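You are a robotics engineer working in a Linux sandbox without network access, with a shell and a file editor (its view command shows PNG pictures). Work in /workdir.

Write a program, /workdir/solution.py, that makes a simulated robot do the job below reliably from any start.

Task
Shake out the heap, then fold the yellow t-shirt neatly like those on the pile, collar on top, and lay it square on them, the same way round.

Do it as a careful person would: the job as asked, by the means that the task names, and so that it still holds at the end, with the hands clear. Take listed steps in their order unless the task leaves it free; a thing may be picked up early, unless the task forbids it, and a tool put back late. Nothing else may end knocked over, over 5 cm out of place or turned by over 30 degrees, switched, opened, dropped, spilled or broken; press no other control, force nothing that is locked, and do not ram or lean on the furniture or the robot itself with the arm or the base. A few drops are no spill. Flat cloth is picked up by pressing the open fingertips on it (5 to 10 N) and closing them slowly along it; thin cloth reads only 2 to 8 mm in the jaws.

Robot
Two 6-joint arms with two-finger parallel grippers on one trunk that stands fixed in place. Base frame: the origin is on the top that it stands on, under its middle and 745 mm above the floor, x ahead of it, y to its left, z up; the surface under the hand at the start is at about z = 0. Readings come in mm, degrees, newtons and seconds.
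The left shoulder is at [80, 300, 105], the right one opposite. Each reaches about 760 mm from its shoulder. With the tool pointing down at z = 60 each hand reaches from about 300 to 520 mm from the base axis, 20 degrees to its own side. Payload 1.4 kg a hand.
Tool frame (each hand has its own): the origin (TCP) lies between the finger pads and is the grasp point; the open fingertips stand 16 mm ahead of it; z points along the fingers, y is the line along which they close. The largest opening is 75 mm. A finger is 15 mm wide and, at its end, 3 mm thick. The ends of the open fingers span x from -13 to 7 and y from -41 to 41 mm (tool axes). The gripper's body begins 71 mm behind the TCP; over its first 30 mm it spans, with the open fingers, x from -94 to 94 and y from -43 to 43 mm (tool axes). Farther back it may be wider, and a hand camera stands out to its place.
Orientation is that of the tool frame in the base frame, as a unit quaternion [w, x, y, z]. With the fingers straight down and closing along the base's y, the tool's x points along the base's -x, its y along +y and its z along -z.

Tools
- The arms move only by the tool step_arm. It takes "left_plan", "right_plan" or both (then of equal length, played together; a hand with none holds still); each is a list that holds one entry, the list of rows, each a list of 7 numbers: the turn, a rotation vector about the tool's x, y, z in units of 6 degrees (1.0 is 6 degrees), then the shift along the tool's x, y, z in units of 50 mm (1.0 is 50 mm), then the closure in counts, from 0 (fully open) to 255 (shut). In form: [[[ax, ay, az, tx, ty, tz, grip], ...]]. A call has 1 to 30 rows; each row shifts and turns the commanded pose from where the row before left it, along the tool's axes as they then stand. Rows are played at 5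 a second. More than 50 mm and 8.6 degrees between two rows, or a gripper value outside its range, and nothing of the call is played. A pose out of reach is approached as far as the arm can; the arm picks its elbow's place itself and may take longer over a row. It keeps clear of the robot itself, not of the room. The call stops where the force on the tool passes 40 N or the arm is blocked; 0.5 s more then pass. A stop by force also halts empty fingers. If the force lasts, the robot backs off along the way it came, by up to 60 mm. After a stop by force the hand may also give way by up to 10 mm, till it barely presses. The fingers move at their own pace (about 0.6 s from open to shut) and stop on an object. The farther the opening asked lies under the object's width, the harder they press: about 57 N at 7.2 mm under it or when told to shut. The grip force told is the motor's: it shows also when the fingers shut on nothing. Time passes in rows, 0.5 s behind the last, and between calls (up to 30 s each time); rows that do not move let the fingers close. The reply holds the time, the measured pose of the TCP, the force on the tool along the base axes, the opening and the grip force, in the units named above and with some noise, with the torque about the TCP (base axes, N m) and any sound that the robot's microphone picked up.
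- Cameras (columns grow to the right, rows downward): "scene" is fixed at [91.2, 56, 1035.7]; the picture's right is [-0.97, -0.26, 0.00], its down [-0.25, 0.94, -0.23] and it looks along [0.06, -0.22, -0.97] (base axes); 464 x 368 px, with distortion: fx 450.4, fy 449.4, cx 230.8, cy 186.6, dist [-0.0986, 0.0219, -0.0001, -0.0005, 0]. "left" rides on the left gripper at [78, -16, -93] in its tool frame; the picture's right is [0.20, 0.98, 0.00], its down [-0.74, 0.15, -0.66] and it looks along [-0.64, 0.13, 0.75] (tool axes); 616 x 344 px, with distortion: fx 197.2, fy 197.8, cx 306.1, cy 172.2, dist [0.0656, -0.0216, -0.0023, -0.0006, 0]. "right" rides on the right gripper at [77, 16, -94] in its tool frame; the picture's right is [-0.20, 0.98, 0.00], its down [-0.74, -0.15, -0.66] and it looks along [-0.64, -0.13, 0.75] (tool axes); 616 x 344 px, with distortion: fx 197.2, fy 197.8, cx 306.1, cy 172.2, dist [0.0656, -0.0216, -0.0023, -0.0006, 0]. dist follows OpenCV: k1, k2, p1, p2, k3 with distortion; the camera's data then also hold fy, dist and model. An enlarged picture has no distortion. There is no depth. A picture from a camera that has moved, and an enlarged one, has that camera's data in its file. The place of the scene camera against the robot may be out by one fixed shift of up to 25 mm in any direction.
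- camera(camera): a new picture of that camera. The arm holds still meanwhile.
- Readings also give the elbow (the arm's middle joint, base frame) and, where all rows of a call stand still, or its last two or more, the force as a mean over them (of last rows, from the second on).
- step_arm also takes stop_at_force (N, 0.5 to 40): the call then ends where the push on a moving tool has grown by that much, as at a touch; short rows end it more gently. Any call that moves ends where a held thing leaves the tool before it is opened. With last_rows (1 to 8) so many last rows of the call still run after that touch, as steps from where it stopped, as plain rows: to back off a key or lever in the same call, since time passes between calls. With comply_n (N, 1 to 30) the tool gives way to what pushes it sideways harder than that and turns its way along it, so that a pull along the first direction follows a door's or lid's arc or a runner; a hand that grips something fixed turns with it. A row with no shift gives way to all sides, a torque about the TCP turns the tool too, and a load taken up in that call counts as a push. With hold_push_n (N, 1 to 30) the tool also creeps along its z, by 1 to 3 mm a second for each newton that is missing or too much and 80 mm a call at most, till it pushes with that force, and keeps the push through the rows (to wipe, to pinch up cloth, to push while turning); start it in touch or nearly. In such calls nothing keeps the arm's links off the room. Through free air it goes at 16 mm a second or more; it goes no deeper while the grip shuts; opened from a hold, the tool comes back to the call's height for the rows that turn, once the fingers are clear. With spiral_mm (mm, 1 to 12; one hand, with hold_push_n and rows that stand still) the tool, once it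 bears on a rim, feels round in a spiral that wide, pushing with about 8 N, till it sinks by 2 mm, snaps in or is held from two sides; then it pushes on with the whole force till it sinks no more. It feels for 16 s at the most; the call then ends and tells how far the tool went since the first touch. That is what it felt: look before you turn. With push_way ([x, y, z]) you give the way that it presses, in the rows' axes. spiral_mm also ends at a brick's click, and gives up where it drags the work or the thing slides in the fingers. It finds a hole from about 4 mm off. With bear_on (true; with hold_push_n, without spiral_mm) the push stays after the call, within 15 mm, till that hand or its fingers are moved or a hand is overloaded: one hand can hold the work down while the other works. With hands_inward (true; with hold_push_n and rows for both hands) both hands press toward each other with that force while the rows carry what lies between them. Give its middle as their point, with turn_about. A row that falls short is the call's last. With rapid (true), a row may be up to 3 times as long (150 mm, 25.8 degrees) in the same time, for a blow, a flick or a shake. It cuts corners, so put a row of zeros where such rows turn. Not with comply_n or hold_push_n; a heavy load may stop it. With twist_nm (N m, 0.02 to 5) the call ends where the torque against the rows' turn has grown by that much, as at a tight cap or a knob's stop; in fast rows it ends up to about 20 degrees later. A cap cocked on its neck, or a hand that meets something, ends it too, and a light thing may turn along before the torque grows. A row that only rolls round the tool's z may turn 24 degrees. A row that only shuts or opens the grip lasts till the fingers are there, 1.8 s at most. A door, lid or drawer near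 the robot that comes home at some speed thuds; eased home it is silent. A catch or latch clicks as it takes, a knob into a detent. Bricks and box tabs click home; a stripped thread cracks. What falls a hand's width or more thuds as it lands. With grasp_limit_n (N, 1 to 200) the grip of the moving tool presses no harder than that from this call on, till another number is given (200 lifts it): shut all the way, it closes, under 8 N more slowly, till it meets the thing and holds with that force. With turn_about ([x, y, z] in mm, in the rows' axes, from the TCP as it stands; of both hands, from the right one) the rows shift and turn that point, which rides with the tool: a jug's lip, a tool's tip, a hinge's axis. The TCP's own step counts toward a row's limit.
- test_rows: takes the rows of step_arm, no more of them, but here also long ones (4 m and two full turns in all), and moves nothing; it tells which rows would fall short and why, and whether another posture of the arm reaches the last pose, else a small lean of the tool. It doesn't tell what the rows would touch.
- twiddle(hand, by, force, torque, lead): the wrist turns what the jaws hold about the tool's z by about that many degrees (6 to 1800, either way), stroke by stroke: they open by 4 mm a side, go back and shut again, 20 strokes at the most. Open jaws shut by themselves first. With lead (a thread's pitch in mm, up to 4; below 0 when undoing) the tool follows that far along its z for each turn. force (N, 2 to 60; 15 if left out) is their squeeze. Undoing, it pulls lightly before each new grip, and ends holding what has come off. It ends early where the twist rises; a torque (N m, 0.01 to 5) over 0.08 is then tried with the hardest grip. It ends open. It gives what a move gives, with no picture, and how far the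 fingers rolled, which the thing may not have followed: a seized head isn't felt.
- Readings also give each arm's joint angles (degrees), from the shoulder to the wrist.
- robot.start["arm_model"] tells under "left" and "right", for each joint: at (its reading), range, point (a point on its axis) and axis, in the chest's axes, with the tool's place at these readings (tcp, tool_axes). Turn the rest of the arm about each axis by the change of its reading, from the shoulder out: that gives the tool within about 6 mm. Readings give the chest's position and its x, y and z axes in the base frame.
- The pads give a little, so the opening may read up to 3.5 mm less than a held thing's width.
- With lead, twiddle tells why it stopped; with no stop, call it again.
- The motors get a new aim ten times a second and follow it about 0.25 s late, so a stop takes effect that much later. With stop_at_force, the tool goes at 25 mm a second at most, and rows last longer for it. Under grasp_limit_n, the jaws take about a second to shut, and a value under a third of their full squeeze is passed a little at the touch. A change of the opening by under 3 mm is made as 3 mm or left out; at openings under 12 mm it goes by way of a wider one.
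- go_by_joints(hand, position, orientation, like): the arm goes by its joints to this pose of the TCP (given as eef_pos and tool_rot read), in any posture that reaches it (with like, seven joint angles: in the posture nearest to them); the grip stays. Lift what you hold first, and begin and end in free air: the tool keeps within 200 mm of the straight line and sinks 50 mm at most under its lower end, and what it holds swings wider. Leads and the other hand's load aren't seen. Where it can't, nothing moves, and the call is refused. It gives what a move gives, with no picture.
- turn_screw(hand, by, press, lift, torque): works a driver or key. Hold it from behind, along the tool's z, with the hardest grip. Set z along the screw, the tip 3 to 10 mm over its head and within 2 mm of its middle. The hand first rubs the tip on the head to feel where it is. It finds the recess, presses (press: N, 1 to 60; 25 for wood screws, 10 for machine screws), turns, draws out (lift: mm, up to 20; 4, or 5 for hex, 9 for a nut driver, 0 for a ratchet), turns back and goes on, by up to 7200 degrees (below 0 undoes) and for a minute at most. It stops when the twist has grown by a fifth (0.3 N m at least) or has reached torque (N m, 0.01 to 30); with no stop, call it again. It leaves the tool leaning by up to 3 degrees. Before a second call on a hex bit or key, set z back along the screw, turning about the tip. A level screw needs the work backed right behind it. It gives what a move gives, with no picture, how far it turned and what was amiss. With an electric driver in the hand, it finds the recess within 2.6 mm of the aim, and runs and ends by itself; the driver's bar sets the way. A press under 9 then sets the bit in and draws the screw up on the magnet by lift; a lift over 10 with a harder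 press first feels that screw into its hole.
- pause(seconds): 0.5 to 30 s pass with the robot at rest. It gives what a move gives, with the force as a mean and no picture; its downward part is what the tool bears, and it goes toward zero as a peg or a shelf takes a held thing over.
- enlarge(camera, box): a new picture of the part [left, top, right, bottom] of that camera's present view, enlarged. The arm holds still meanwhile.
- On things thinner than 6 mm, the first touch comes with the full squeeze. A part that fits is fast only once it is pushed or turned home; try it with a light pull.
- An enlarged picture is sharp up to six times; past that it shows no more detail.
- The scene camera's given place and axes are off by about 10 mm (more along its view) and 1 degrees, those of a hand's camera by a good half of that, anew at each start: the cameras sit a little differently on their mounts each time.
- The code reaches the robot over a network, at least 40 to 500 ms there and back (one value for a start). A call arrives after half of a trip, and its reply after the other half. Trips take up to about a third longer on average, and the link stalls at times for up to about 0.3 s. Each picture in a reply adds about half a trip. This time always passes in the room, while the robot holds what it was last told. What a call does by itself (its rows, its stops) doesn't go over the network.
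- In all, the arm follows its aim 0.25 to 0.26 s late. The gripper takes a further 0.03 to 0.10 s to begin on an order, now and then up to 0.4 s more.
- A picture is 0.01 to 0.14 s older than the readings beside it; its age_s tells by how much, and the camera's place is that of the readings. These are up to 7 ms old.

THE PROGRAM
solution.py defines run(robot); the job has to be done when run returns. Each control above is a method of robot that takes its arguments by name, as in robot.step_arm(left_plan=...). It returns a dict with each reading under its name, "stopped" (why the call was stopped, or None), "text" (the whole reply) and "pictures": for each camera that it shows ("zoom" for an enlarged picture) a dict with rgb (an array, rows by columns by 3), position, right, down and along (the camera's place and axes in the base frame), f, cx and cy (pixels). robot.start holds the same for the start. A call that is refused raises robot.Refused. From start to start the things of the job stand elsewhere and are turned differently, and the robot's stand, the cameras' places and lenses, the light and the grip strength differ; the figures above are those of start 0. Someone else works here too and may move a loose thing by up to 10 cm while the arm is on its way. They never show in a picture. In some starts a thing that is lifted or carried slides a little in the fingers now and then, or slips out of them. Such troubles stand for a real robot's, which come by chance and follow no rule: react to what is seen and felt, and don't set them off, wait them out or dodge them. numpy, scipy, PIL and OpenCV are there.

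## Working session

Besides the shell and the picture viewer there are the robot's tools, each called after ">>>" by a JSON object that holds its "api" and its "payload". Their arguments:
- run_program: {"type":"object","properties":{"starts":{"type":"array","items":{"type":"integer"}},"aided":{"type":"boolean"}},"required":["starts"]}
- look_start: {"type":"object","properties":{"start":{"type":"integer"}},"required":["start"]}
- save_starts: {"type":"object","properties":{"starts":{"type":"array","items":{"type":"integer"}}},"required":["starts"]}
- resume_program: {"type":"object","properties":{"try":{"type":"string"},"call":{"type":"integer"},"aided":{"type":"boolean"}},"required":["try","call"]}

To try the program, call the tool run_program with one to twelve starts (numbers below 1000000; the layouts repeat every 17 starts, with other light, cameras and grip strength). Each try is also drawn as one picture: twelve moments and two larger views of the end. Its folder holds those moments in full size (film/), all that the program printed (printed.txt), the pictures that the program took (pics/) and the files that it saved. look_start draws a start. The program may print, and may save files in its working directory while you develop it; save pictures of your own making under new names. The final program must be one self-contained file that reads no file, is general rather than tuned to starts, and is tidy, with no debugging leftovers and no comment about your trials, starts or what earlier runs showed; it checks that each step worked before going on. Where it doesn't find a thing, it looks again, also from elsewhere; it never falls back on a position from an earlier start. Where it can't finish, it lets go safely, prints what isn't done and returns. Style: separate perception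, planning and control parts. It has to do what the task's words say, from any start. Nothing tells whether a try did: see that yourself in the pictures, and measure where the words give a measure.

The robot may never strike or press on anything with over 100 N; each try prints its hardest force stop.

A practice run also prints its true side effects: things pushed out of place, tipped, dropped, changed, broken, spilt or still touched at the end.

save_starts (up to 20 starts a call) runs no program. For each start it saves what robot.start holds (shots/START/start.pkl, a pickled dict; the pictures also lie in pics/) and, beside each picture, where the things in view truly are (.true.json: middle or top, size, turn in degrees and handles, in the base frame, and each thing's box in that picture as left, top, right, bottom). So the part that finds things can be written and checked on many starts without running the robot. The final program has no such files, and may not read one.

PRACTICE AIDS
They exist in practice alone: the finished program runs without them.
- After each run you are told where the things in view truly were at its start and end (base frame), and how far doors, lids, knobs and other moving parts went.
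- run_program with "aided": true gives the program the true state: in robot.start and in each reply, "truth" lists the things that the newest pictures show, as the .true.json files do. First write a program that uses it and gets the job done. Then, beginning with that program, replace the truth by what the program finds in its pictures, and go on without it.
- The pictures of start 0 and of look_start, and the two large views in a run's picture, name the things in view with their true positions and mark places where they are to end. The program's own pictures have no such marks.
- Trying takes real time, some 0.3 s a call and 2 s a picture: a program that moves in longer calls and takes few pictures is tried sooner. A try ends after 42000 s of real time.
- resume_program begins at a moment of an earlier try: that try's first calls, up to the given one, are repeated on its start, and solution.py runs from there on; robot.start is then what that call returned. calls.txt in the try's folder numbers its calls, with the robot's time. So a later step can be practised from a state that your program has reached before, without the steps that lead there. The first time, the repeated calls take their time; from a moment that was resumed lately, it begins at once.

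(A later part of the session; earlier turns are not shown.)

```bash
cd /workdir; sed -n 330,375p src/i_plans.py; cat src/e_arms.py; cat src/dev.py
```

```text
class Hang:
    """Both hands holding the cloth, their fingertips `span` apart; `top` is the x and z to which they raise it."""

    def __init__(self, cell, span, spins, top):
        self.cell, self.span, self.spins, self.top = cell, span, spins, top

    def pair(self, middle, z, turn=0.0):
        return {hand: holding(hand, middle + side * self.span / 2 * direction(90 + turn), z, self.spins[hand] + turn,
                              side != self.cell.open_side) for hand, side in SIDE.items()}

    def aside(self, widest=0.0):
        """The y of the hands' middle that keeps them from under the shelf."""
        return self.cell.open_side * max(widest / 2 - 118, self.span / 2 - 110)

    def aloft(self, x, z, widest=0.0):
        return self.pair([x, self.aside(widest)], z)

    def laying(self, now, lay):
        """Paths that shake the cloth, lower its edge to the table, and lay it out by drawing the hands back."""
        side, (far, high) = self.cell.open_side, self.top
        shakes = [self.aloft(far + 10, z) for z in (high - 85, high + 5) * lay.shakes]
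        for shaking, (more, inward) in itertools.product((shakes, []) if shakes else ([],), LAY_SHIFTS):
            x, stages = lay.x + more, []
            for ahead, z in ((620, np.clip(lay.length + 35, 400, high)), (620, lay.length + 14), (620 - lay.sweep, lay.length - 18),
                             (min(x + 200, 770 - lay.sweep - 0.85 * lay.length), 158), (x + 55, 42), (x, 4)):
                y = lay.y - inward + (ahead - x) * np.tan(np.radians(lay.slant))
                y = max(y, side * self.aside()) if z > 295 else y
                stages.append(self.pair([ahead, side * y], z, side * lay.slant))
            paths = self.cell.rows(now, sequence(*shaking, *stages), (), [120] * len(shaking) + [25, 40, 35] + [lay.pace] * 3, 24)
            if paths:
                return paths
        raise Setback("no way to lay the shirt down")


def draping(cell, now, hands):
    """Paths that lower hanging cloth over the middle of the table; a single hand draws it out towards its own side."""
    ways = [[(x, None, z), (380, None, 60)] for x, z in ((480, 255), (410, 145))] + [[(430, None, 120)]]
    if len(hands) == 1:
        ways = [[(400, 60, top), (360, -110, top), (340, 120, 130), (340, 250, 6)] for top in (300, 220, 150)] + ways
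    for way in ways:
        keys = {hand: [holding(hand, np.array([x, now[hand][1] if y is None else y * SIDE[hand]]), z, now[hand][3],
                               SIDE[hand] != cell.open_side) for x, y, z in way] for hand in hands}
        paths = cell.rows(now, keys, (), 60, 20)
        if paths:
            return paths
from c_reach import *
# =============================================================================
# Control: the arms
# =============================================================================


class Arms:
    """Keeps the commanded poses of both hands and plays planned paths."""

    def __init__(self, robot):
        self.robot = robot
        self.cell = Cell()
        self.reading = robot.start
        self.aim = {hand: self.read(hand) for hand in SIDE}
        self.now = {hand: self.true_pose(hand, self.aim[hand], 0.0) for hand in SIDE}
        self.opening = {hand: OPEN for hand in SIDE}
        self.way_back = {}

    def read(self, hand):
        """The TCP and the tool's axes as the motors tell them."""
        return (np.array(self.reading[hand + "_eef_pos"]),
                Rotation.from_quat(self.reading[hand + "_tool_rot"], scalar_first=True).as_matrix())

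    def true_pose(self, hand, tool, near_spin):
        return pose_from_axes(*offset_tool(hand, *tool, self.cell.offsets[hand]), near_spin)

    def measured(self, hand):
        return self.true_pose(hand, self.read(hand), self.now[hand][3])

    def set_offsets(self, offsets):
        self.cell.offsets = offsets
        self.now = {hand: self.true_pose(hand, self.aim[hand], self.now[hand][3]) for hand in SIDE}

    def gap(self, hand):
        return self.reading[hand + "_finger_gap"]

    def holds(self, hand):
        return self.opening[hand] == 0 and self.gap(hand) >= EMPTY_GAP

    def force(self, hand):
        return np.array(self.reading[hand + "_contact_force"])

    def move(self, keys, pace=70.0, firm=(), opening=None, turn_pace=20.0, **options):
        """Moves the hands through their key poses, `pace` mm a row."""
        paths = self.cell.rows(self.now, keys, firm, pace, turn_pace)
        if paths is None:
            raise NoWay(f"no clear path for the {' and '.join(keys)} hand")
        self.play(paths, opening, **options)

    def play(self, paths, opening=None, **options):
        """Plays paths that begin at the present poses; `opening` gives a hand one opening, or one a row."""
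        count = len(next(iter(paths.values()))) - 1
        gaps = {hand: np.broadcast_to((opening or {}).get(hand, self.opening[hand]), count) for hand in paths}
        done, restarts, holding = 0, 0, list(filter(self.holds, paths))
        while done < count:
            part = {hand: np.vstack([self.now[hand], path[done + 1:done + 25]]) for hand, path in paths.items()}
            played, trouble = self.send(part, {hand: gaps[hand][done:done + 24] for hand in paths}, options)
            done += played
            self.way_back = {hand: np.vstack([self.now[hand], path[max(done - 1, 0)::-1]]) for hand, path in paths.items()}
            if any(self.opening[hand] == 0 and not self.holds(hand) for hand in holding):
                raise Slipped("the shirt slipped from the fingers")
            if trouble and "left the tool" in trouble and restarts < 5:
                restarts += 1
            elif trouble and "stop_at_force" in options:
                return
            elif trouble and "out of reach" in trouble and restarts < 5:
                restarts, done = restarts + 1, done + 1
            elif trouble:
                if "blocked" in trouble:
                    self.send({hand: path[:3] for hand, path in self.way_back.items()},
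                              {hand: np.full(2, self.opening[hand]) for hand in paths}, {})
                raise (Bumped if "force" in trouble or "blocked" in trouble else Setback)(trouble)

    def send(self, paths, gaps, options):
        """One call of step_arm: gives the number of rows that were played in full, and what cut it short."""
        cuts = np.ceil(spacing(paths, 140.0, 18.0) * 0.8 + 1e-6)
        for path in paths.values():
            turns = Rotation.from_matrix(tool_axes(path))
            cuts = np.maximum.reduce([cuts, np.ceil(np.degrees((turns[:-1].inv() * turns[1:]).magnitude()) / 23.5),
                                      np.ceil(np.linalg.norm(np.diff(path[:, :3], axis=0), axis=1) / 140.0)])
        cuts = cuts[np.cumsum(cuts) <= 30]
        ticks = np.interp(np.arange(cuts.sum() + 1), np.r_[0, np.cumsum(cuts)], np.arange(len(cuts) + 1))
        rows, aims = {}, {}
        for hand, path in paths.items():
            path = resample(path, ticks)
            points, axes = offset_tool(hand, path[:, :3], tool_axes(path), -self.cell.offsets[hand])
            points[0], axes[0] = self.aim[hand]
            aims[hand], turns = (points[-1], axes[-1]), Rotation.from_matrix(axes)
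            rows[hand] = np.c_[(turns[:-1].inv() * turns[1:]).as_rotvec(degrees=True) / 6.0,
                               turns[:-1].inv().apply(np.diff(points, axis=0)) / 50.0,
                               np.round(255 * (1 - np.clip(gaps[hand][ticks[:-1].astype(int)] / OPEN, 0, 1)))]
        every = np.vstack(list(rows.values()))
        if np.linalg.norm(every[:, :3], axis=1).max() > 1.42 or np.linalg.norm(every[:, 3:6], axis=1).max() > 0.99:
            options = dict(options, rapid=True)
        self.reading = self.robot.step_arm(**{hand + "_plan": [part.tolist()] for hand, part in rows.items()}, **options)
        short = [line for line in self.reading["text"].splitlines() if "out of reach" in line]
        trouble = self.reading["stopped"] or (short[0] if short else None)
        played = len(cuts)
        if trouble:
            row = re.search(r"row (\d+)", trouble)
            played = int(ticks[min(int(row.group(1)), len(ticks) - 1) - 1]) if row else played - 1
        for hand, path in paths.items():
            self.aim[hand] = self.read(hand) if trouble else aims[hand]
            self.now[hand] = self.measured(hand) if trouble else path[played].copy()
            self.opening[hand] = float(gaps[hand][min(played, len(cuts) - 1)])
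        return played, trouble

    def grip(self, opening, **options):
        self.play({hand: np.tile(self.now[hand], (2, 1)) for hand in opening}, opening, **options)

    def settle(self, hand):
        """Sets the robot's aim to the pose kept here, from which it has crept while pushing."""
        tcp, axes = self.aim[hand]
        try:
            self.reading = self.robot.go_by_joints(
                hand=hand, position=tcp.tolist(), orientation=Rotation.from_matrix(axes).as_quat(scalar_first=True).tolist(),
                like=self.reading[hand + "_joint angles"])
        except self.robot.Refused as refusal:
            self.robot.note('refused', refusal)  # DEV
            self.aim[hand] = (self.read(hand)[0], axes)
            self.now[hand] = self.true_pose(hand, self.aim[hand], self.now[hand][3])
import os,time,json,pickle,sys,traceback
import numpy as np
np.set_printoptions(precision=1,suppress=True,linewidth=220)
def start_no():
    import re
    return int(re.search(r'start(\d+)',os.getcwd()).group(1))
class Log:
    """wraps robot: logs every call to log.txt"""
    def __init__(s,robot):
        s._r=robot; s.start=robot.start; s.Refused=robot.Refused; s.t0=time.time(); s.n=0; s.f=open('log.txt','w'); s.truth=robot.start.get('truth'); s.recs=open('recs.pkl','wb')
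    def note(s,*a):
        print('#',*a,file=s.f,flush=True)
    def keep(s,*a):
        with open('keep.pkl','ab') as f: pickle.dump((s.n,)+a,f)
    def show(s,name,rgb,marks=(),lines=()):
        import cv2
        name=name or s.name
        im=np.ascontiguousarray(rgb[120:,420:1380][::-1,::-1,::-1]); cv2.imwrite(f'map_{s.n:03d}_{name}.png',im)
        with open('maps.pkl','ab') as f: pickle.dump((f'map_{s.n:03d}_{name}.png',marks,lines,s.truth),f)
    probing=False; name='x'; stage='0'
    def trace(s): s.note(traceback.format_exc())
    def job(s,J):
        import b_sight
        s.scene_probe=lambda name: s.show('p'+s.stage,b_sight.TableMap([J.station.scene()]).rgb); dry(J)
    def things(s): return things(s)
    def close_ups(s,J,name='above'):
        import cv2,j_job as j
        c=J.pile.place(j.FOLDED_MIDDLE); h=J.pile_hand
        try:
            v=J.station.view_from_above(h,c,125.); s.keep('view',name,vars(v))
            cv2.imwrite(f'probe_6_{name}.jpg',v.rgb[...,::-1]); name=='above' and J.station.stand_clear(h)
        except j.Setback: pass
    def probe(s,name,hands,scene=False):
        if not s.probing or s.stage=='1': return
        import cv2
        for h in hands:
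            im=s.camera(camera=h)['pictures'][h]['rgb']; cv2.imwrite(f'probe_{s.stage}_{name}_{h}.jpg',im[...,::-1])
        if scene: s.scene_probe(name)
    def __getattr__(s,name):
        fn=getattr(s._r,name)
        def call(**kw):
            r=fn(**kw); s.n+=1
            o=f"{s.n} {name} real={time.time()-s.t0:.0f} t={r.get('time_s')} "+' '.join(f'{k}={len(v[0]) if k.endswith("plan") else v}' for k,v in kw.items())
            for h in ('left','right'):
                if h+'_plan' in kw and h+'_eef_pos' in r:
                    o+=f" | {h[0]} {np.round(r[h+'_eef_pos'],1).tolist()} F={np.round(r[h+'_contact_force']).astype(int).tolist()} gap={r[h+'_finger_gap']}"
            if r.get('stopped'): o+=' STOP '+r['stopped'][:90]
            ex=[l for l in r['text'].split('\n') if not l.startswith(('left_','right_','left joints','right joints','hardest','stops so','chest','time_s','taken','stopped')) and 'times' not in l]
            if ex: o+=' TEXT '+'; '.join(ex)
            if r.get('truth') and r.get('pictures'):
                s.truth=r['truth']
                for t in r['truth']:
                    if 'yellow' in t['name']: o+=f" TRUE own={np.array(t['own_corners']).astype(int).tolist()} neck={np.array(t['neck']).astype(int).tolist()} open={t['lies_open']} top={t['top_z']}"
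            print(o,file=s.f,flush=True)
            pickle.dump((s.n,name,kw,{k:v for k,v in r.items() if k!='pictures'}),s.recs); s.recs.flush()
            return r
        return call
    def shirt(s):
        return [t for t in s.truth if 'yellow' in t['name']][0]
def guarded(fn):
    def run(robot):
        r=Log(robot)
        try: fn(r)
        except Exception: r.note(traceback.format_exc())
        print(' '*2500)
    return run
def stream(f):
    f=open(f,'rb'); o=[]
    while True:
        try:o.append(pickle.load(f))
        except EOFError: return o
def dry(J):
    """in a dry run, the looks give a made-up shirt near the expected place"""
    if 'tmp' not in os.getcwd(): return
    sys.path.insert(0,'/workdir/tmp'); import lm,j_job as j
    rng=np.random.default_rng(start_no()); g=lm.side_of(start_no())
    t=[t for t in J.station.robot.start['truth'] if 'pink' in t['name']] or [dict(centre=[55,583],yaw=-104)]; home=j.Frame(np.array(t[0]['centre'][:2]),t[0]['yaw']+90,j.FOLDED_MIDDLE)
    flips=[0]
    def jog(F,k=1): return j.Frame(F.place([200,0])+rng.normal(0,8*k,2),F.heading+rng.normal(0,2.5*k),[200,0])
    def locate(points,guess,*a):
        name=J.station.robot.name; J.shape=points; flips[0]+=name=='flank'
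        J.station.park(); J.frame=jog(guess,.2 if a else 1); J.cloth=lm.synth(j.pattern() if name=='flank' else j.pattern(end=295) if points is j.SKIRT else points if np.ptp(points[:,0])<350 else j.pattern([k for k in (1,-1) if (points[:,1]*k).max()<120]),J.frame,name=='hem' and (g>0)^(flips[0]%2==1)); J.station.robot.note('located',name); J.fit=.95; return .95
    def see_top(place):
        abs(place[1])<380 and J.station.stand_clear(J.pile_hand); (abs(place[1])>380 or start_no()%2) and J.station.view_from_above(J.pile_hand,place); return lm.synth(j.FOLDED,jog(J.pile,.3) if J.pile else home,True)
    J.station.robot.scene_probe=lambda n:0; j.match=lambda c,p,guess,*a:(jog(guess,.4),.9); j.find_skirt=lambda c,f:f
    J.locate=locate; J.see_top=see_top; j.Cloth.has_left=lambda *a:False; j.Calibration.add_survey=lambda *a:0
    import f_station; j.patch_in=f_station.patch_in=lambda v,*a:(2e4*(v.position[1]*g>0),home.place(j.FOLDED_MIDDLE))
def things(robot):
    return [(t['name'][7:10],*t['centre'][:2],t.get('yaw',t.get('top_z'))) for t in robot.truth or []]
```

```bash
cd /workdir; cat tmp/s8.py; cat tmp/v8.py; cat tmp/v9.py; cat tmp/v7.py; cat tmp/lm.py; cat tmp/ed.py
```

```text
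from s5 import *
run,s,hold='037',int(sys.argv[1]),eval(sys.argv[2])
d=f'/workdir/runs/{run}_start{s}'; L=open(d+'/log.txt').read().split('\n'); num=lambda l:(np.array(l[l.index('[')+1:l.index(']')].split(),float),float(l.split(']')[1].split()[0]))
F=Frame(*num([l for l in L if l.startswith('# located half')][0])); home=Frame(*num([l for l in L if l.startswith('# pile [')][0]),FOLDED_MIDDLE)
c=Cloth([load(d+'/'+[m for m in stream(d+'/maps.pkl') if m[0][8:-4]=='half'][0][0])]); C.open_side=side_of(s); C.offsets=[k for k in stream(d+'/keep.pkl') if k[1]=='state'][1][2]
P=C.pile=next(pile_places(c,F,home)); orig=C.rows; n=[0]
def rows(now,keys,firm,pace,tp):
    r=orig(now,keys,firm,pace,tp)
    if r is None and n[0]<2:
        n[0]+=1; p,marks,st=C.plan(now,keys,firm,16.); print('strain',round(st,2),marks); explain(C,now,p,2)
    return r
C.rows=rows; print(bool(next(carries(C,now,stacking(c,F,-1,P,hold),45),None)))
from s5 import *
import c_reach
C.pile=None
def poses(F,h,v,skew,tilts=np.arange(-56,57,2.)):
    g=end_grip(F,F.place([CROSS_FOLD,v]),PACKET,0); out=[]
    for spin in g.spins(h):
        se=g.sense(spin); sp=spin+skew; L=tilts[:,None]*direction(sp)-se*(g.dip+g.roll)*direction(sp+90)
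        P=on_tips(np.c_[np.tile(at_height(g.point,0.),(len(L),1)),np.full(len(L),sp),L]); Q=np.stack([P,stroked(P,se*g.sweep*obliquity(skew),se*g.roll)-4*UP],1)
        out.append(Q[C.strain(h,Q).max(1)<.85])
    return np.concatenate(out)
def gap(F,span,sl,sr,shift=4):
    A,B=poses(F,'left',shift-span/2,sl),poses(F,'right',shift+span/2,sr)
    if not len(A) or not len(B): return -99,None
    G=np.minimum(*(C.gaps(A[:,k],B[:,k]) for k in (0,1))); i,j=np.unravel_index(G.argmax(),G.shape); return G[i,j],(A[i,0],B[j,0])
if __name__=='__main__':
  for hd,x,y in ((-88,305,-5),(-88,305,-35),(-94,310,-35),(-94,310,-55)):
    F=Frame([x,y],hd,[CROSS_FOLD,0]); print(hd,x,y,'span 120: rows left skew, cols right skew -27..27')
    for sl in (-18,-9,0,9,18,27): print('%4d'%sl,' '.join('%4.0f'%gap(F,120,sl,sr)[0] for sr in (-27,-18,-9,0,9,18,27)))
    g,(a,b)=gap(F,120,0,0); print(a.round(),b.round()); B=[C.obstacle(h,p)[0] for h,p in zip(SIDE,(a,b))]; G=cdist(*B)-BALL_RADII[:,None]-BALL_RADII; print(np.unravel_index(G.argmin(),G.shape),[np.degrees(joint_angles(h,p[:3],tool_axes(p))[0]).round() for h,p in zip(SIDE,(a,b))],[q[:,2].round() for q in B])
from s5 import *
C.pile=None; C.open_side=-1
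def poses(F,h,u,v,skew,tilts=np.arange(-56,57,2.)):
    g=Scoop(F.place([u,v])+30*F.way(direction(180-np.sign(v)*skew)),F.way(direction(180-np.sign(v)*skew)),DOUBLE_FLANK); out=[]
    for sp in g.spins(h):
        se=g.sense(sp); L=tilts[:,None]*direction(sp)-se*(g.dip+g.roll)*direction(sp+90)
        P=on_tips(np.c_[np.tile(at_height(g.point,0.),(len(L),1)),np.full(len(L),sp),L]); Q=np.stack([P,stroked(P,se*g.sweep,se*g.roll)-4*UP],1)
        out.append(Q[C.strain(h,Q).max(1)<.85])
    return np.concatenate(out)
def gap(F,span,sl,sr,u=36):
    A,B=poses(F,'left',u,span/2,sl),poses(F,'right',u,-span/2,sr)
    if not len(A) or not len(B): return -99,None
    G=np.minimum(*(C.gaps(A[:,k],B[:,k]) for k in (0,1))); i,j=np.unravel_index(G.argmax(),G.shape); return G[i,j],(A[i,0],B[j,0])
K=(-18,-9,0,9,18,27,36,45,63,81)
for x,span in ((135,110),(155,110),(175,110),(155,90)):
    F=Frame([x,0],-3); print(x,span,'rows left skew (outboard), cols right',K)
    for sl in K: print('%4d'%sl,' '.join('%4.0f'%gap(F,span,sl,sr)[0] for sr in K))
    print([p.round() for p in gap(F,span,9,9)[1]])
from s5 import *
def room(end,ways,gently=False):
    for op in (48,34,20):
        keys={h:leaving(end[h],w,op,10.*gently) for h,w in ways.items()}; opened={h:np.linspace(end[h],p[0],4) for h,p in keys.items()}
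        if C.worst_strain(end,opened)<1.3 and C.rows({**end,**{h:p[0] for h,p in keys.items()}},{h:p[1:] for h,p in keys.items()},(),22.,20.): return op
    return 0
def best(F,span,slack=9):
    G=[end_grip(F,F.place([CROSS_FOLD,v]),PACKET,slack) for v in (-span/2,span/2)]
    for g in G: g.slack=(-slack,slack)
    f=[m[0] for m in pinches(C,now,dict(left=G[0],right=G[1])) if m]
    return '%4.1f'%min(m[0] for m in f) if f else ' -  '
def one(hd,x,y):
    F=Frame([x,y],hd,[CROSS_FOLD,0]); C.pile=None; o='%4d %3d %4d'%(hd,x,y)
    c=synth(pattern([-1]),F); w=next(carries(C,now,side_fold(c,F,1),40),None); o+=' side '+('%4.1f'%C.last_cost if w else ' -  ')
    c=synth(STRIP,F); w=next(carries(C,now,next(cross_folds(c,F,-1)),45),None)
    o+=' H2 '+('%4.1f %s %s rel %d'%(C.last_cost,[w[1][h][4:].round().astype(int).tolist() for h in SIDE],[w[2][h][-1][4:].round().astype(int).tolist() for h in SIDE],room({h:p[-1] for h,p in w[2].items()},{h:F.way([1,0]) for h in SIDE})) if w else ' -  ')
    return o+' T1 '+' '.join(best(F,s) for s in (135,128,120,112))
if __name__=='__main__':
  for hd in (-88,-96,-104):
    for y in (-5,-35,-65):
      for x in (295,315,335): print(one(hd,x,y),flush=True)
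import sys,glob,time; sys.path.insert(0,'/workdir/src')
from g_shirt import *
from dev import stream
class T(TableMap):
    z=4.0
    def __init__(s): pass
def load(f):
    t=T(); t.rgb=np.zeros(MAP_SHAPE+(3,),np.uint8); t.rgb[120:,420:1380]=cv2.imread(f)[::-1,::-1,::-1]; t.seen=ndimage.binary_closing(t.rgb.max(-1)>0,iterations=2); return t
def each(pat,names=None):
    for d in sorted(glob.glob('/workdir/runs/'+pat),key=lambda r:(r.split('_')[0],int(r.split('start')[-1].split('_')[0]))):
        try: M=stream(d+'/maps.pkl')
        except FileNotFoundError: continue
        for f,marks,lines,truth in M:
            if names and f[8:-4] not in names: continue
            y=[t for t in truth or [] if 'yellow' in t['name']]
            yield d.split('/')[-1]+' '+f[4:-4],load(d+'/'+f),y[0] if y else None
class Sheet:
    def __init__(s,sc=.5,box=(60,640,-380,380)): s.ims=[]; s.sc=sc; s.box=box
    def add(s,rgb,text='',pts=(),pts2=(),box=None):
        x0,x1,y0,y1=[int(v) for v in (box if box is not None else s.box)]; P=400
        im=np.pad(rgb,((P,P),(P,P),(0,0)))[x0+140+P:x1+140+P,y0+900+P:y1+900+P][::-1,::-1,::-1]
        im=cv2.resize(np.ascontiguousarray(im),None,fx=s.sc,fy=s.sc,interpolation=cv2.INTER_AREA if s.sc<1 else cv2.INTER_CUBIC)
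        for q,c,r in ((pts,(0,0,255),1),(pts2,(255,0,0),3)):
            for p in q: cv2.circle(im,(int((y1-p[1]-.5)*s.sc),int((x1-p[0]-.5)*s.sc)),r,c,-1)
        for k,t in enumerate(text.split('\n')): cv2.putText(im,t,(3,14+14*k),0,.45,(0,0,200),1)
        s.ims.append(im)
    def save(s,cols=4,name='a'):
        h=max(i.shape[0] for i in s.ims); w=max(i.shape[1] for i in s.ims); ims=[np.pad(i,((0,h-i.shape[0]),(0,w-i.shape[1]),(0,0))) for i in s.ims]
        while len(ims)%cols: ims.append(ims[0]*0)
        cv2.imwrite(f'/workdir/tmp/{name}.png',np.vstack([np.hstack(ims[i:i+cols]) for i in range(0,len(ims),cols)]))
import json,pickle
def picture(f):
    p={k:(np.array(v) if isinstance(v,list) else v) for k,v in json.load(open(f[:-4]+'.json')).items()}; p['rgb']=cv2.imread(f)[...,::-1]; return p
def side_of(s): return 1 if s%17 in (3,4,6,7,9,10,14,16) else -1
def synth(points,F,flower=False):
    t=T(); t.rgb=np.full(MAP_SHAPE+(3,),150,np.uint8); t.seen=np.ones(MAP_SHAPE,bool)
    cv2.fillPoly(t.rgb,[(F.place(points)-MAP_ORIGIN)[:,::-1].round().astype(np.int32)],(240,200,50))
    if flower: cv2.circle(t.rgb,tuple(int(v) for v in (F.place(FLOWER)-MAP_ORIGIN)[::-1]),35,(90,110,230),-1)
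    return Cloth([t])
np.set_printoptions(precision=1,suppress=True,linewidth=200)
def explain(C,now,paths,every=2):
    from c_reach import joint_angles,tool_axes,linkage,BALL_RADII,JOINT_LIMITS
    n=len(next(iter(paths.values())))
    for k in range(0,n,every):
        o=''; B={}; bad=False
        for h in SIDE:
            p=paths[h][k] if h in paths else now[h]; a,room=joint_angles(h,p[:3],tool_axes(p)); B[h]=linkage(h,a)[2]; d=np.degrees(a); m=np.minimum(d-JOINT_LIMITS[0],JOINT_LIMITS[1]-d)
            cl=C.clearance(h,B[h]); bad|=min(m.min(),room,cl)<0
            o+=f" {p.round().astype(int).tolist()} j{m.argmin()+1}:{m.min():.0f} rm{room:.0f} cl{cl:.0f} |"
        G=np.linalg.norm(B['left'][:,None]-B['right'],axis=-1)-BALL_RADII[:,None]-BALL_RADII
        if bad or G.min()<23 or k==0 or k>=n-every: print(k,o,round(G.min()),[int(v) for v in np.unravel_index(G.argmin(),G.shape)])
def sub(f,a,b):
    f='/workdir/src/'+f+'.py'; s=open(f).read(); assert s.count(a)==1,(f,a,s.count(a)); open(f,'w').write(s.replace(a,b))
def part(f,a,b,new):
    f='/workdir/src/'+f+'.py'; s=open(f).read(); i=s.index(a); j=s.index(b,i) if b else len(s); open(f,'w').write(s[:i]+new+s[j:])
```

```bash
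cd /workdir/tmp; cat s5.py; cat s7.py; cat u1.py | head -40; cat dry.sh; cat devbuild.py
```

```text
from lm import *
import i_plans
from i_plans import *
now={h:park_pose(h) for h in SIDE}
C=Cell(); C.open_side=1
def show(F,P,w):
    g,c,p,_=w; o=''
    for h in sorted(c,key=lambda h:-F.local(c[h][:2])[1]):
        e=p[h][-1]
        o+=' | %s skew %4.0f lean %s -> %4.0f lean %s'%(h[0],wrap(c[h][3]+90-F.heading,180),turned(c[h][4:],-F.heading).round(),wrap(e[3]+90-P.heading,180),turned(e[4:],-P.heading-180).round())
    return o
if __name__=='__main__':
  F=Frame(np.array([305,-115]),-87,FOLDED_MIDDLE); c=synth(FOLDED,F)
  for span in (135,150):
    for hd,x,y in ((-4,415,140),(10,415,150),(20,415,160),(20,385,160),(30,400,170)):
      for lim in (45,9,0):
        P=C.pile=Frame([x,y],hd,FOLDED_MIDDLE); M=stacking(c,F,P,span); M[0][0].slack=(-lim,27)
        w=next(carries(C,now,M,45),None)
        print(span,hd,x,lim,w and '%.1f'%C.last_cost+show(F,P,w),flush=True)
from s5 import *
import re
for run,ss in (('037',(156,157,159,160,162,167,169,158)),('029',(139,145,150,137))):
  for s in ss:
    d=f'/workdir/runs/{run}_start{s}'; L=open(d+'/log.txt').read().split('\n'); num=lambda l:(np.array(l[l.index('[')+1:l.index(']')].split(),float),float(l.split(']')[1].split()[0]))
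    F=Frame(*num([l for l in L if l.startswith('# located half')][0])); home=Frame(*num([l for l in L if l.startswith('# pile [')][0]),FOLDED_MIDDLE)
    c=Cloth([load(d+'/'+[m for m in stream(d+'/maps.pkl') if m[0][8:-4]=='half'][0][0])]); C.open_side=side_of(s); C.offsets=[k for k in stream(d+'/keep.pkl') if k[1]=='state'][1][2]
    t=time.time(); P=C.pile=next(pile_places(c,F,home))
    for hold in HOLDS:
        w=next(carries(C,now,stacking(c,F,-1,P,hold),45),None)
        if w: break
    print(s,F.place(FOLDED_MIDDLE).round(),round(F.heading),P.place(FOLDED_MIDDLE).round(),round(P.heading),hold,w and '%.1f'%C.last_cost+show(F,P,w),round(time.time()-t),flush=True)
# u1.py RUN starts KIND(h2|t1) [scale] : finger tracks of the first pinch on the map before it
from lm import *
from c_reach import *
from scipy.spatial.transform import Rotation
sc=float(sys.argv[4]) if len(sys.argv)>4 else 2.2; ims=[]
def tools(d):
    off=[k for k in stream(d+'/keep.pkl') if k[1]=='state']; R={r[0]:r for r in stream(d+'/recs.pkl')}
    def at(n,h):
        r=R[n][3]; o=[k for k in off if k[0]<=n][-1][2]
        p,a=offset_tool(h,np.array(r[h+'_eef_pos']),Rotation.from_quat(r[h+'_tool_rot'],scalar_first=True).as_matrix(),o[h]); return p,a,r[h+'_finger_gap'],np.array(r[h+'_contact_force'])
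    return R,at
def takes(d):
    L=open(d+'/log.txt').read().split('\n'); n=0; out=[]
    for l in L:
        if l[:1].isdigit(): n=int(l.split()[0])
        elif l.startswith('# take'): out.append([n,[]])
        elif l.startswith('# pinched'): out[-1][1].append((n,l.split()[2],l))
    return out
if __name__=='__main__':
  for s in sys.argv[2].split(','):
    s,k=(s+':0').split(':')[:2]; run=sys.argv[1]
    if '/' in s: run,s=s.split('/')
    d=f'/workdir/runs/{run}_start{s}'; R,at=tools(d); M=stream(d+'/maps.pkl')
    T=[t for t in takes(d) if any(x in t[1][0][2] for x in dict(h2=('SlantScoop',' Scoop 45'),t1=(' Scoop 48',))[sys.argv[3]])][int(k)]
    m=[m for m in M if int(m[0][4:7])<=T[0] and m[0][8:-4] in('side','tuck','half')][-1]; t=load(d+'/'+m[0])
    c=np.mean([at(T[1][0][0],h)[0][:2] for h in SIDE],0).round().astype(int); x0,x1,y0,y1=c[0]-115,c[0]+115,c[1]-80,c[1]+80
    if side_of(int(s))<0: x0,x1,y0,y1=c[0]-80,c[0]+80,c[1]-115,c[1]+115
    im=cv2.resize(np.ascontiguousarray(t.rgb[x0+140:x1+140,y0+900:y1+900][::-1,::-1,::-1]),None,fx=sc,fy=sc,interpolation=cv2.INTER_CUBIC)
    px=lambda p:(int((y1-p[1]-.5)*sc),int((x1-p[0]-.5)*sc)); txt=[f'{run} {s}']
    for h in SIDE:
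        ends=[p for p in T[1] if p[1]==h]; n0=T[0]
        for j,(n1,_,l) in enumerate(ends):
            ns=[n for n in range(n0+1,n1+1) if R[n][1]=='step_arm' and h+'_plan' in R[n][2]]; n0=n1; o=''
            for n in ns:
                p,a,g,F=at(n,h); tips=[np.array([p+16*a[:,2]+sg*(g/2)*a[:,1]+x*a[:,0] for x in(-10,5)]) for sg in(1,-1)]
                if min(q[:,2].min() for q in tips)>14: continue
                tips.sort(key=lambda q:-lookup(Cloth([t]).inside,q.mean(0)[:2]) if 0 else 0)
                for q in tips: cv2.line(im,px(q[0]),px(q[1]),((0,0,255),(255,0,0))[j],2 if n==n1 else 1); cv2.circle(im,px(q[q[:,2].argmin()]),2,((0,0,255),(255,0,0))[j],-1)
                o+=' [g%.0f z%.0f/%.0f F%.0f]'%(g,tips[0][:,2].min(),tips[1][:,2].min(),F[2])
            txt.append(h[0]+' '+l.split('gap')[1].split()[0]); print(s,h[0],o,l[l.index('lag'):])
cd /workdir; a=("$@"); n=$(( (${#a[@]}+1)/2 )); (python tmp/fake.py ${a[@]:0:n} > tmp/o1.txt 2>&1 & python tmp/fake.py ${a[@]:n} > tmp/o2.txt 2>&1; wait); cat tmp/o1.txt tmp/o2.txt | cut -c1-330
for s in "$@"; do grep -v "lies folded\|^ *$" tmp/f_start$s/out.txt | sed "s/^/$s /" | cut -c1-200; done
# devbuild.py 'V-dict source' : self-contained dev solution.py
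import re,sys
order='a_head b_sight g_shirt c_reach d_calib i_plans e_arms f_station h_moves j_job'.split()
s='\n\n\n'.join('\n'.join(l for l in open(f'/workdir/src/{m}.py').read().split('\n') if not re.match(r'from [a-z]_\w+ import \*',l)).strip('\n') for m in order)
s=s.replace('def run(robot):','def run_job(robot):')
d=open('/workdir/src/dev.py').read()
d=d[:d.index('def dry(J):')]+'def dry(J): pass\n'+d[d.index('def things(robot):'):]
d=d.replace('import b_sight\n','b_sight=ME\n').replace('import cv2,j_job as j\n','j=ME\n')
s+="\n\nME=type('M',(),{'__getattr__':lambda s,n:globals()[n]})()\n"+d+"\ndef run(robot):\n    V.clear(); n=start_no(); V.update("+sys.argv[1]+")\n    guarded(run_job)(robot)\n"
compile(s,'solution','exec'); open('/workdir/solution.py','w').write(s); print(s.count('\n'),'lines')
```

```bash
cd /workdir/tmp; python u1.py 038 173,174,177,179,180,186 h2 2>&1 | tail -20
```

```text
173 l  [g48 z-3/1 F6] [g48 z-4/0 F8] [g29 z-4/0 F11] [g3 z-1/-1 F14] lag 5.0 gap 3.4 [1.9 5.6 0.6]
173 r  [g47 z-3/2 F19] [g47 z-1/3 F11] [g29 z-1/3 F7] [g4 z2/3 F8] lag -1.1 gap 3.6 [1.4 0.1 5.4]
174 l  [g48 z-3/1 F1] [g48 z-5/-1 F6] [g48 z-6/-2 F9] [g30 z-5/-1 F12] [g4 z-3/-2 F16] lag 1.3 gap 3.7 [ 0.8  1.  -0.8]
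174 r  [g47 z-3/1 F14] [g30 z-3/-0 F10] [g29 z-2/0 F8] [g0 z-0/-0 F4] lag 1.3 gap 0.0 [-3.2 -2.8  2.7]
174 r  [g12 z-1/1 F4] [g59 z-3/4 F17] [g37 z-4/1 F16] [g37 z-3/1 F8] [g2 z-1/-0 F5] lag -0.7 gap 2.2 [ 6.  -7.2  2.4]
177 l  [g48 z-1/2 F7] [g48 z-1/2 F7] [g48 z-1/2 F11] [g30 z-2/2 F12] [g3 z0/1 F16] lag -0.7 gap 3.2 [-3.1  2.7  2.3]
177 r  [g47 z-0/4 F22] [g47 z1/5 F12] [g29 z1/3 F11] [g30 z1/3 F8] [g29 z1/4 F5] [g2 z1/2 F3] lag -0.6 gap 1.8 [-2.7 -5.3  4.5]
177 r  [g12 z2/4 F3] [g60 z-1/8 F24] [g60 z0/9 F14] [g37 z0/5 F14] [g37 z1/5 F10] [g37 z1/6 F6] [g2 z2/3 F5] lag -3.8 gap 1.8 [ 8.7 -8.5  5.4]
179 l  [g48 z-1/2 F1] [g48 z-2/1 F8] [g48 z-3/1 F9] [g27 z-3/0 F13] [g4 z-1/-0 F13] lag 2.3 gap 3.8 [1.9 1.3 1. ]
179 r  [g47 z7/9 F1] [g47 z1/4 F1] [g47 z-3/-0 F6] [g47 z-3/-1 F10] [g30 z-3/-1 F8] [g2 z-2/-2 F5] lag 12.5 gap 1.8 [-9.8  7.9  1.3]
179 r  [g12 z-3/-1 F4] [g12 z13/15 F-1] [g60 z5/8 F2] [g60 z-1/2 F1] [g60 z-3/-0 F9] [g60 z-4/-1 F12] [g37 z-4/-1 F10] [g3 z-1/-1 F8] lag 11.3 gap 2.8 [0.1 6.2 1.8]
180 l  [g48 z0/3 F2] [g48 z-2/1 F3] [g48 z-3/0 F8] [g29 z-4/-0 F13] [g4 z-2/-1 F18] lag 4.6 gap 3.5 [3.3 3.3 0.3]
180 r  [g47 z-1/3 F11] [g30 z-1/2 F8] [g30 z-0/2 F8] [g0 z1/1 F4] lag 4.4 gap 0.0 [-7.3 -2.7  3.6]
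180 r  [g12 z-0/2 F6] [g59 z-1/5 F12] [g37 z-1/3 F10] [g37 z-1/3 F10] [g2 z1/1 F4] lag 2.4 gap 1.9 [ 2.7 -6.3  4.3]
186 l  [g48 z0/4 F2] [g48 z-3/1 F1] [g48 z-5/-1 F6] [g48 z-5/-1 F10] [g30 z-5/-1 F12] [g4 z-3/-2 F16] lag 0.6 gap 3.6 [-0.2  1.3 -0.7]
186 r  [g48 z-0/3 F1] [g48 z-2/1 F10] [g30 z-2/0 F9] [g30 z-2/0 F7] [g0 z-1/-1 F3] lag 4.5 gap 0.0 [-7.5 -3.2  2.5]
186 r  [g12 z-1/1 F5] [g60 z-1/5 F8] [g60 z-2/4 F11] [g37 z-2/2 F11] [g37 z-2/2 F7] [g1 z-1/-1 F4] lag 4.0 gap 1.2 [-0.4 -8.1  2.3]
```

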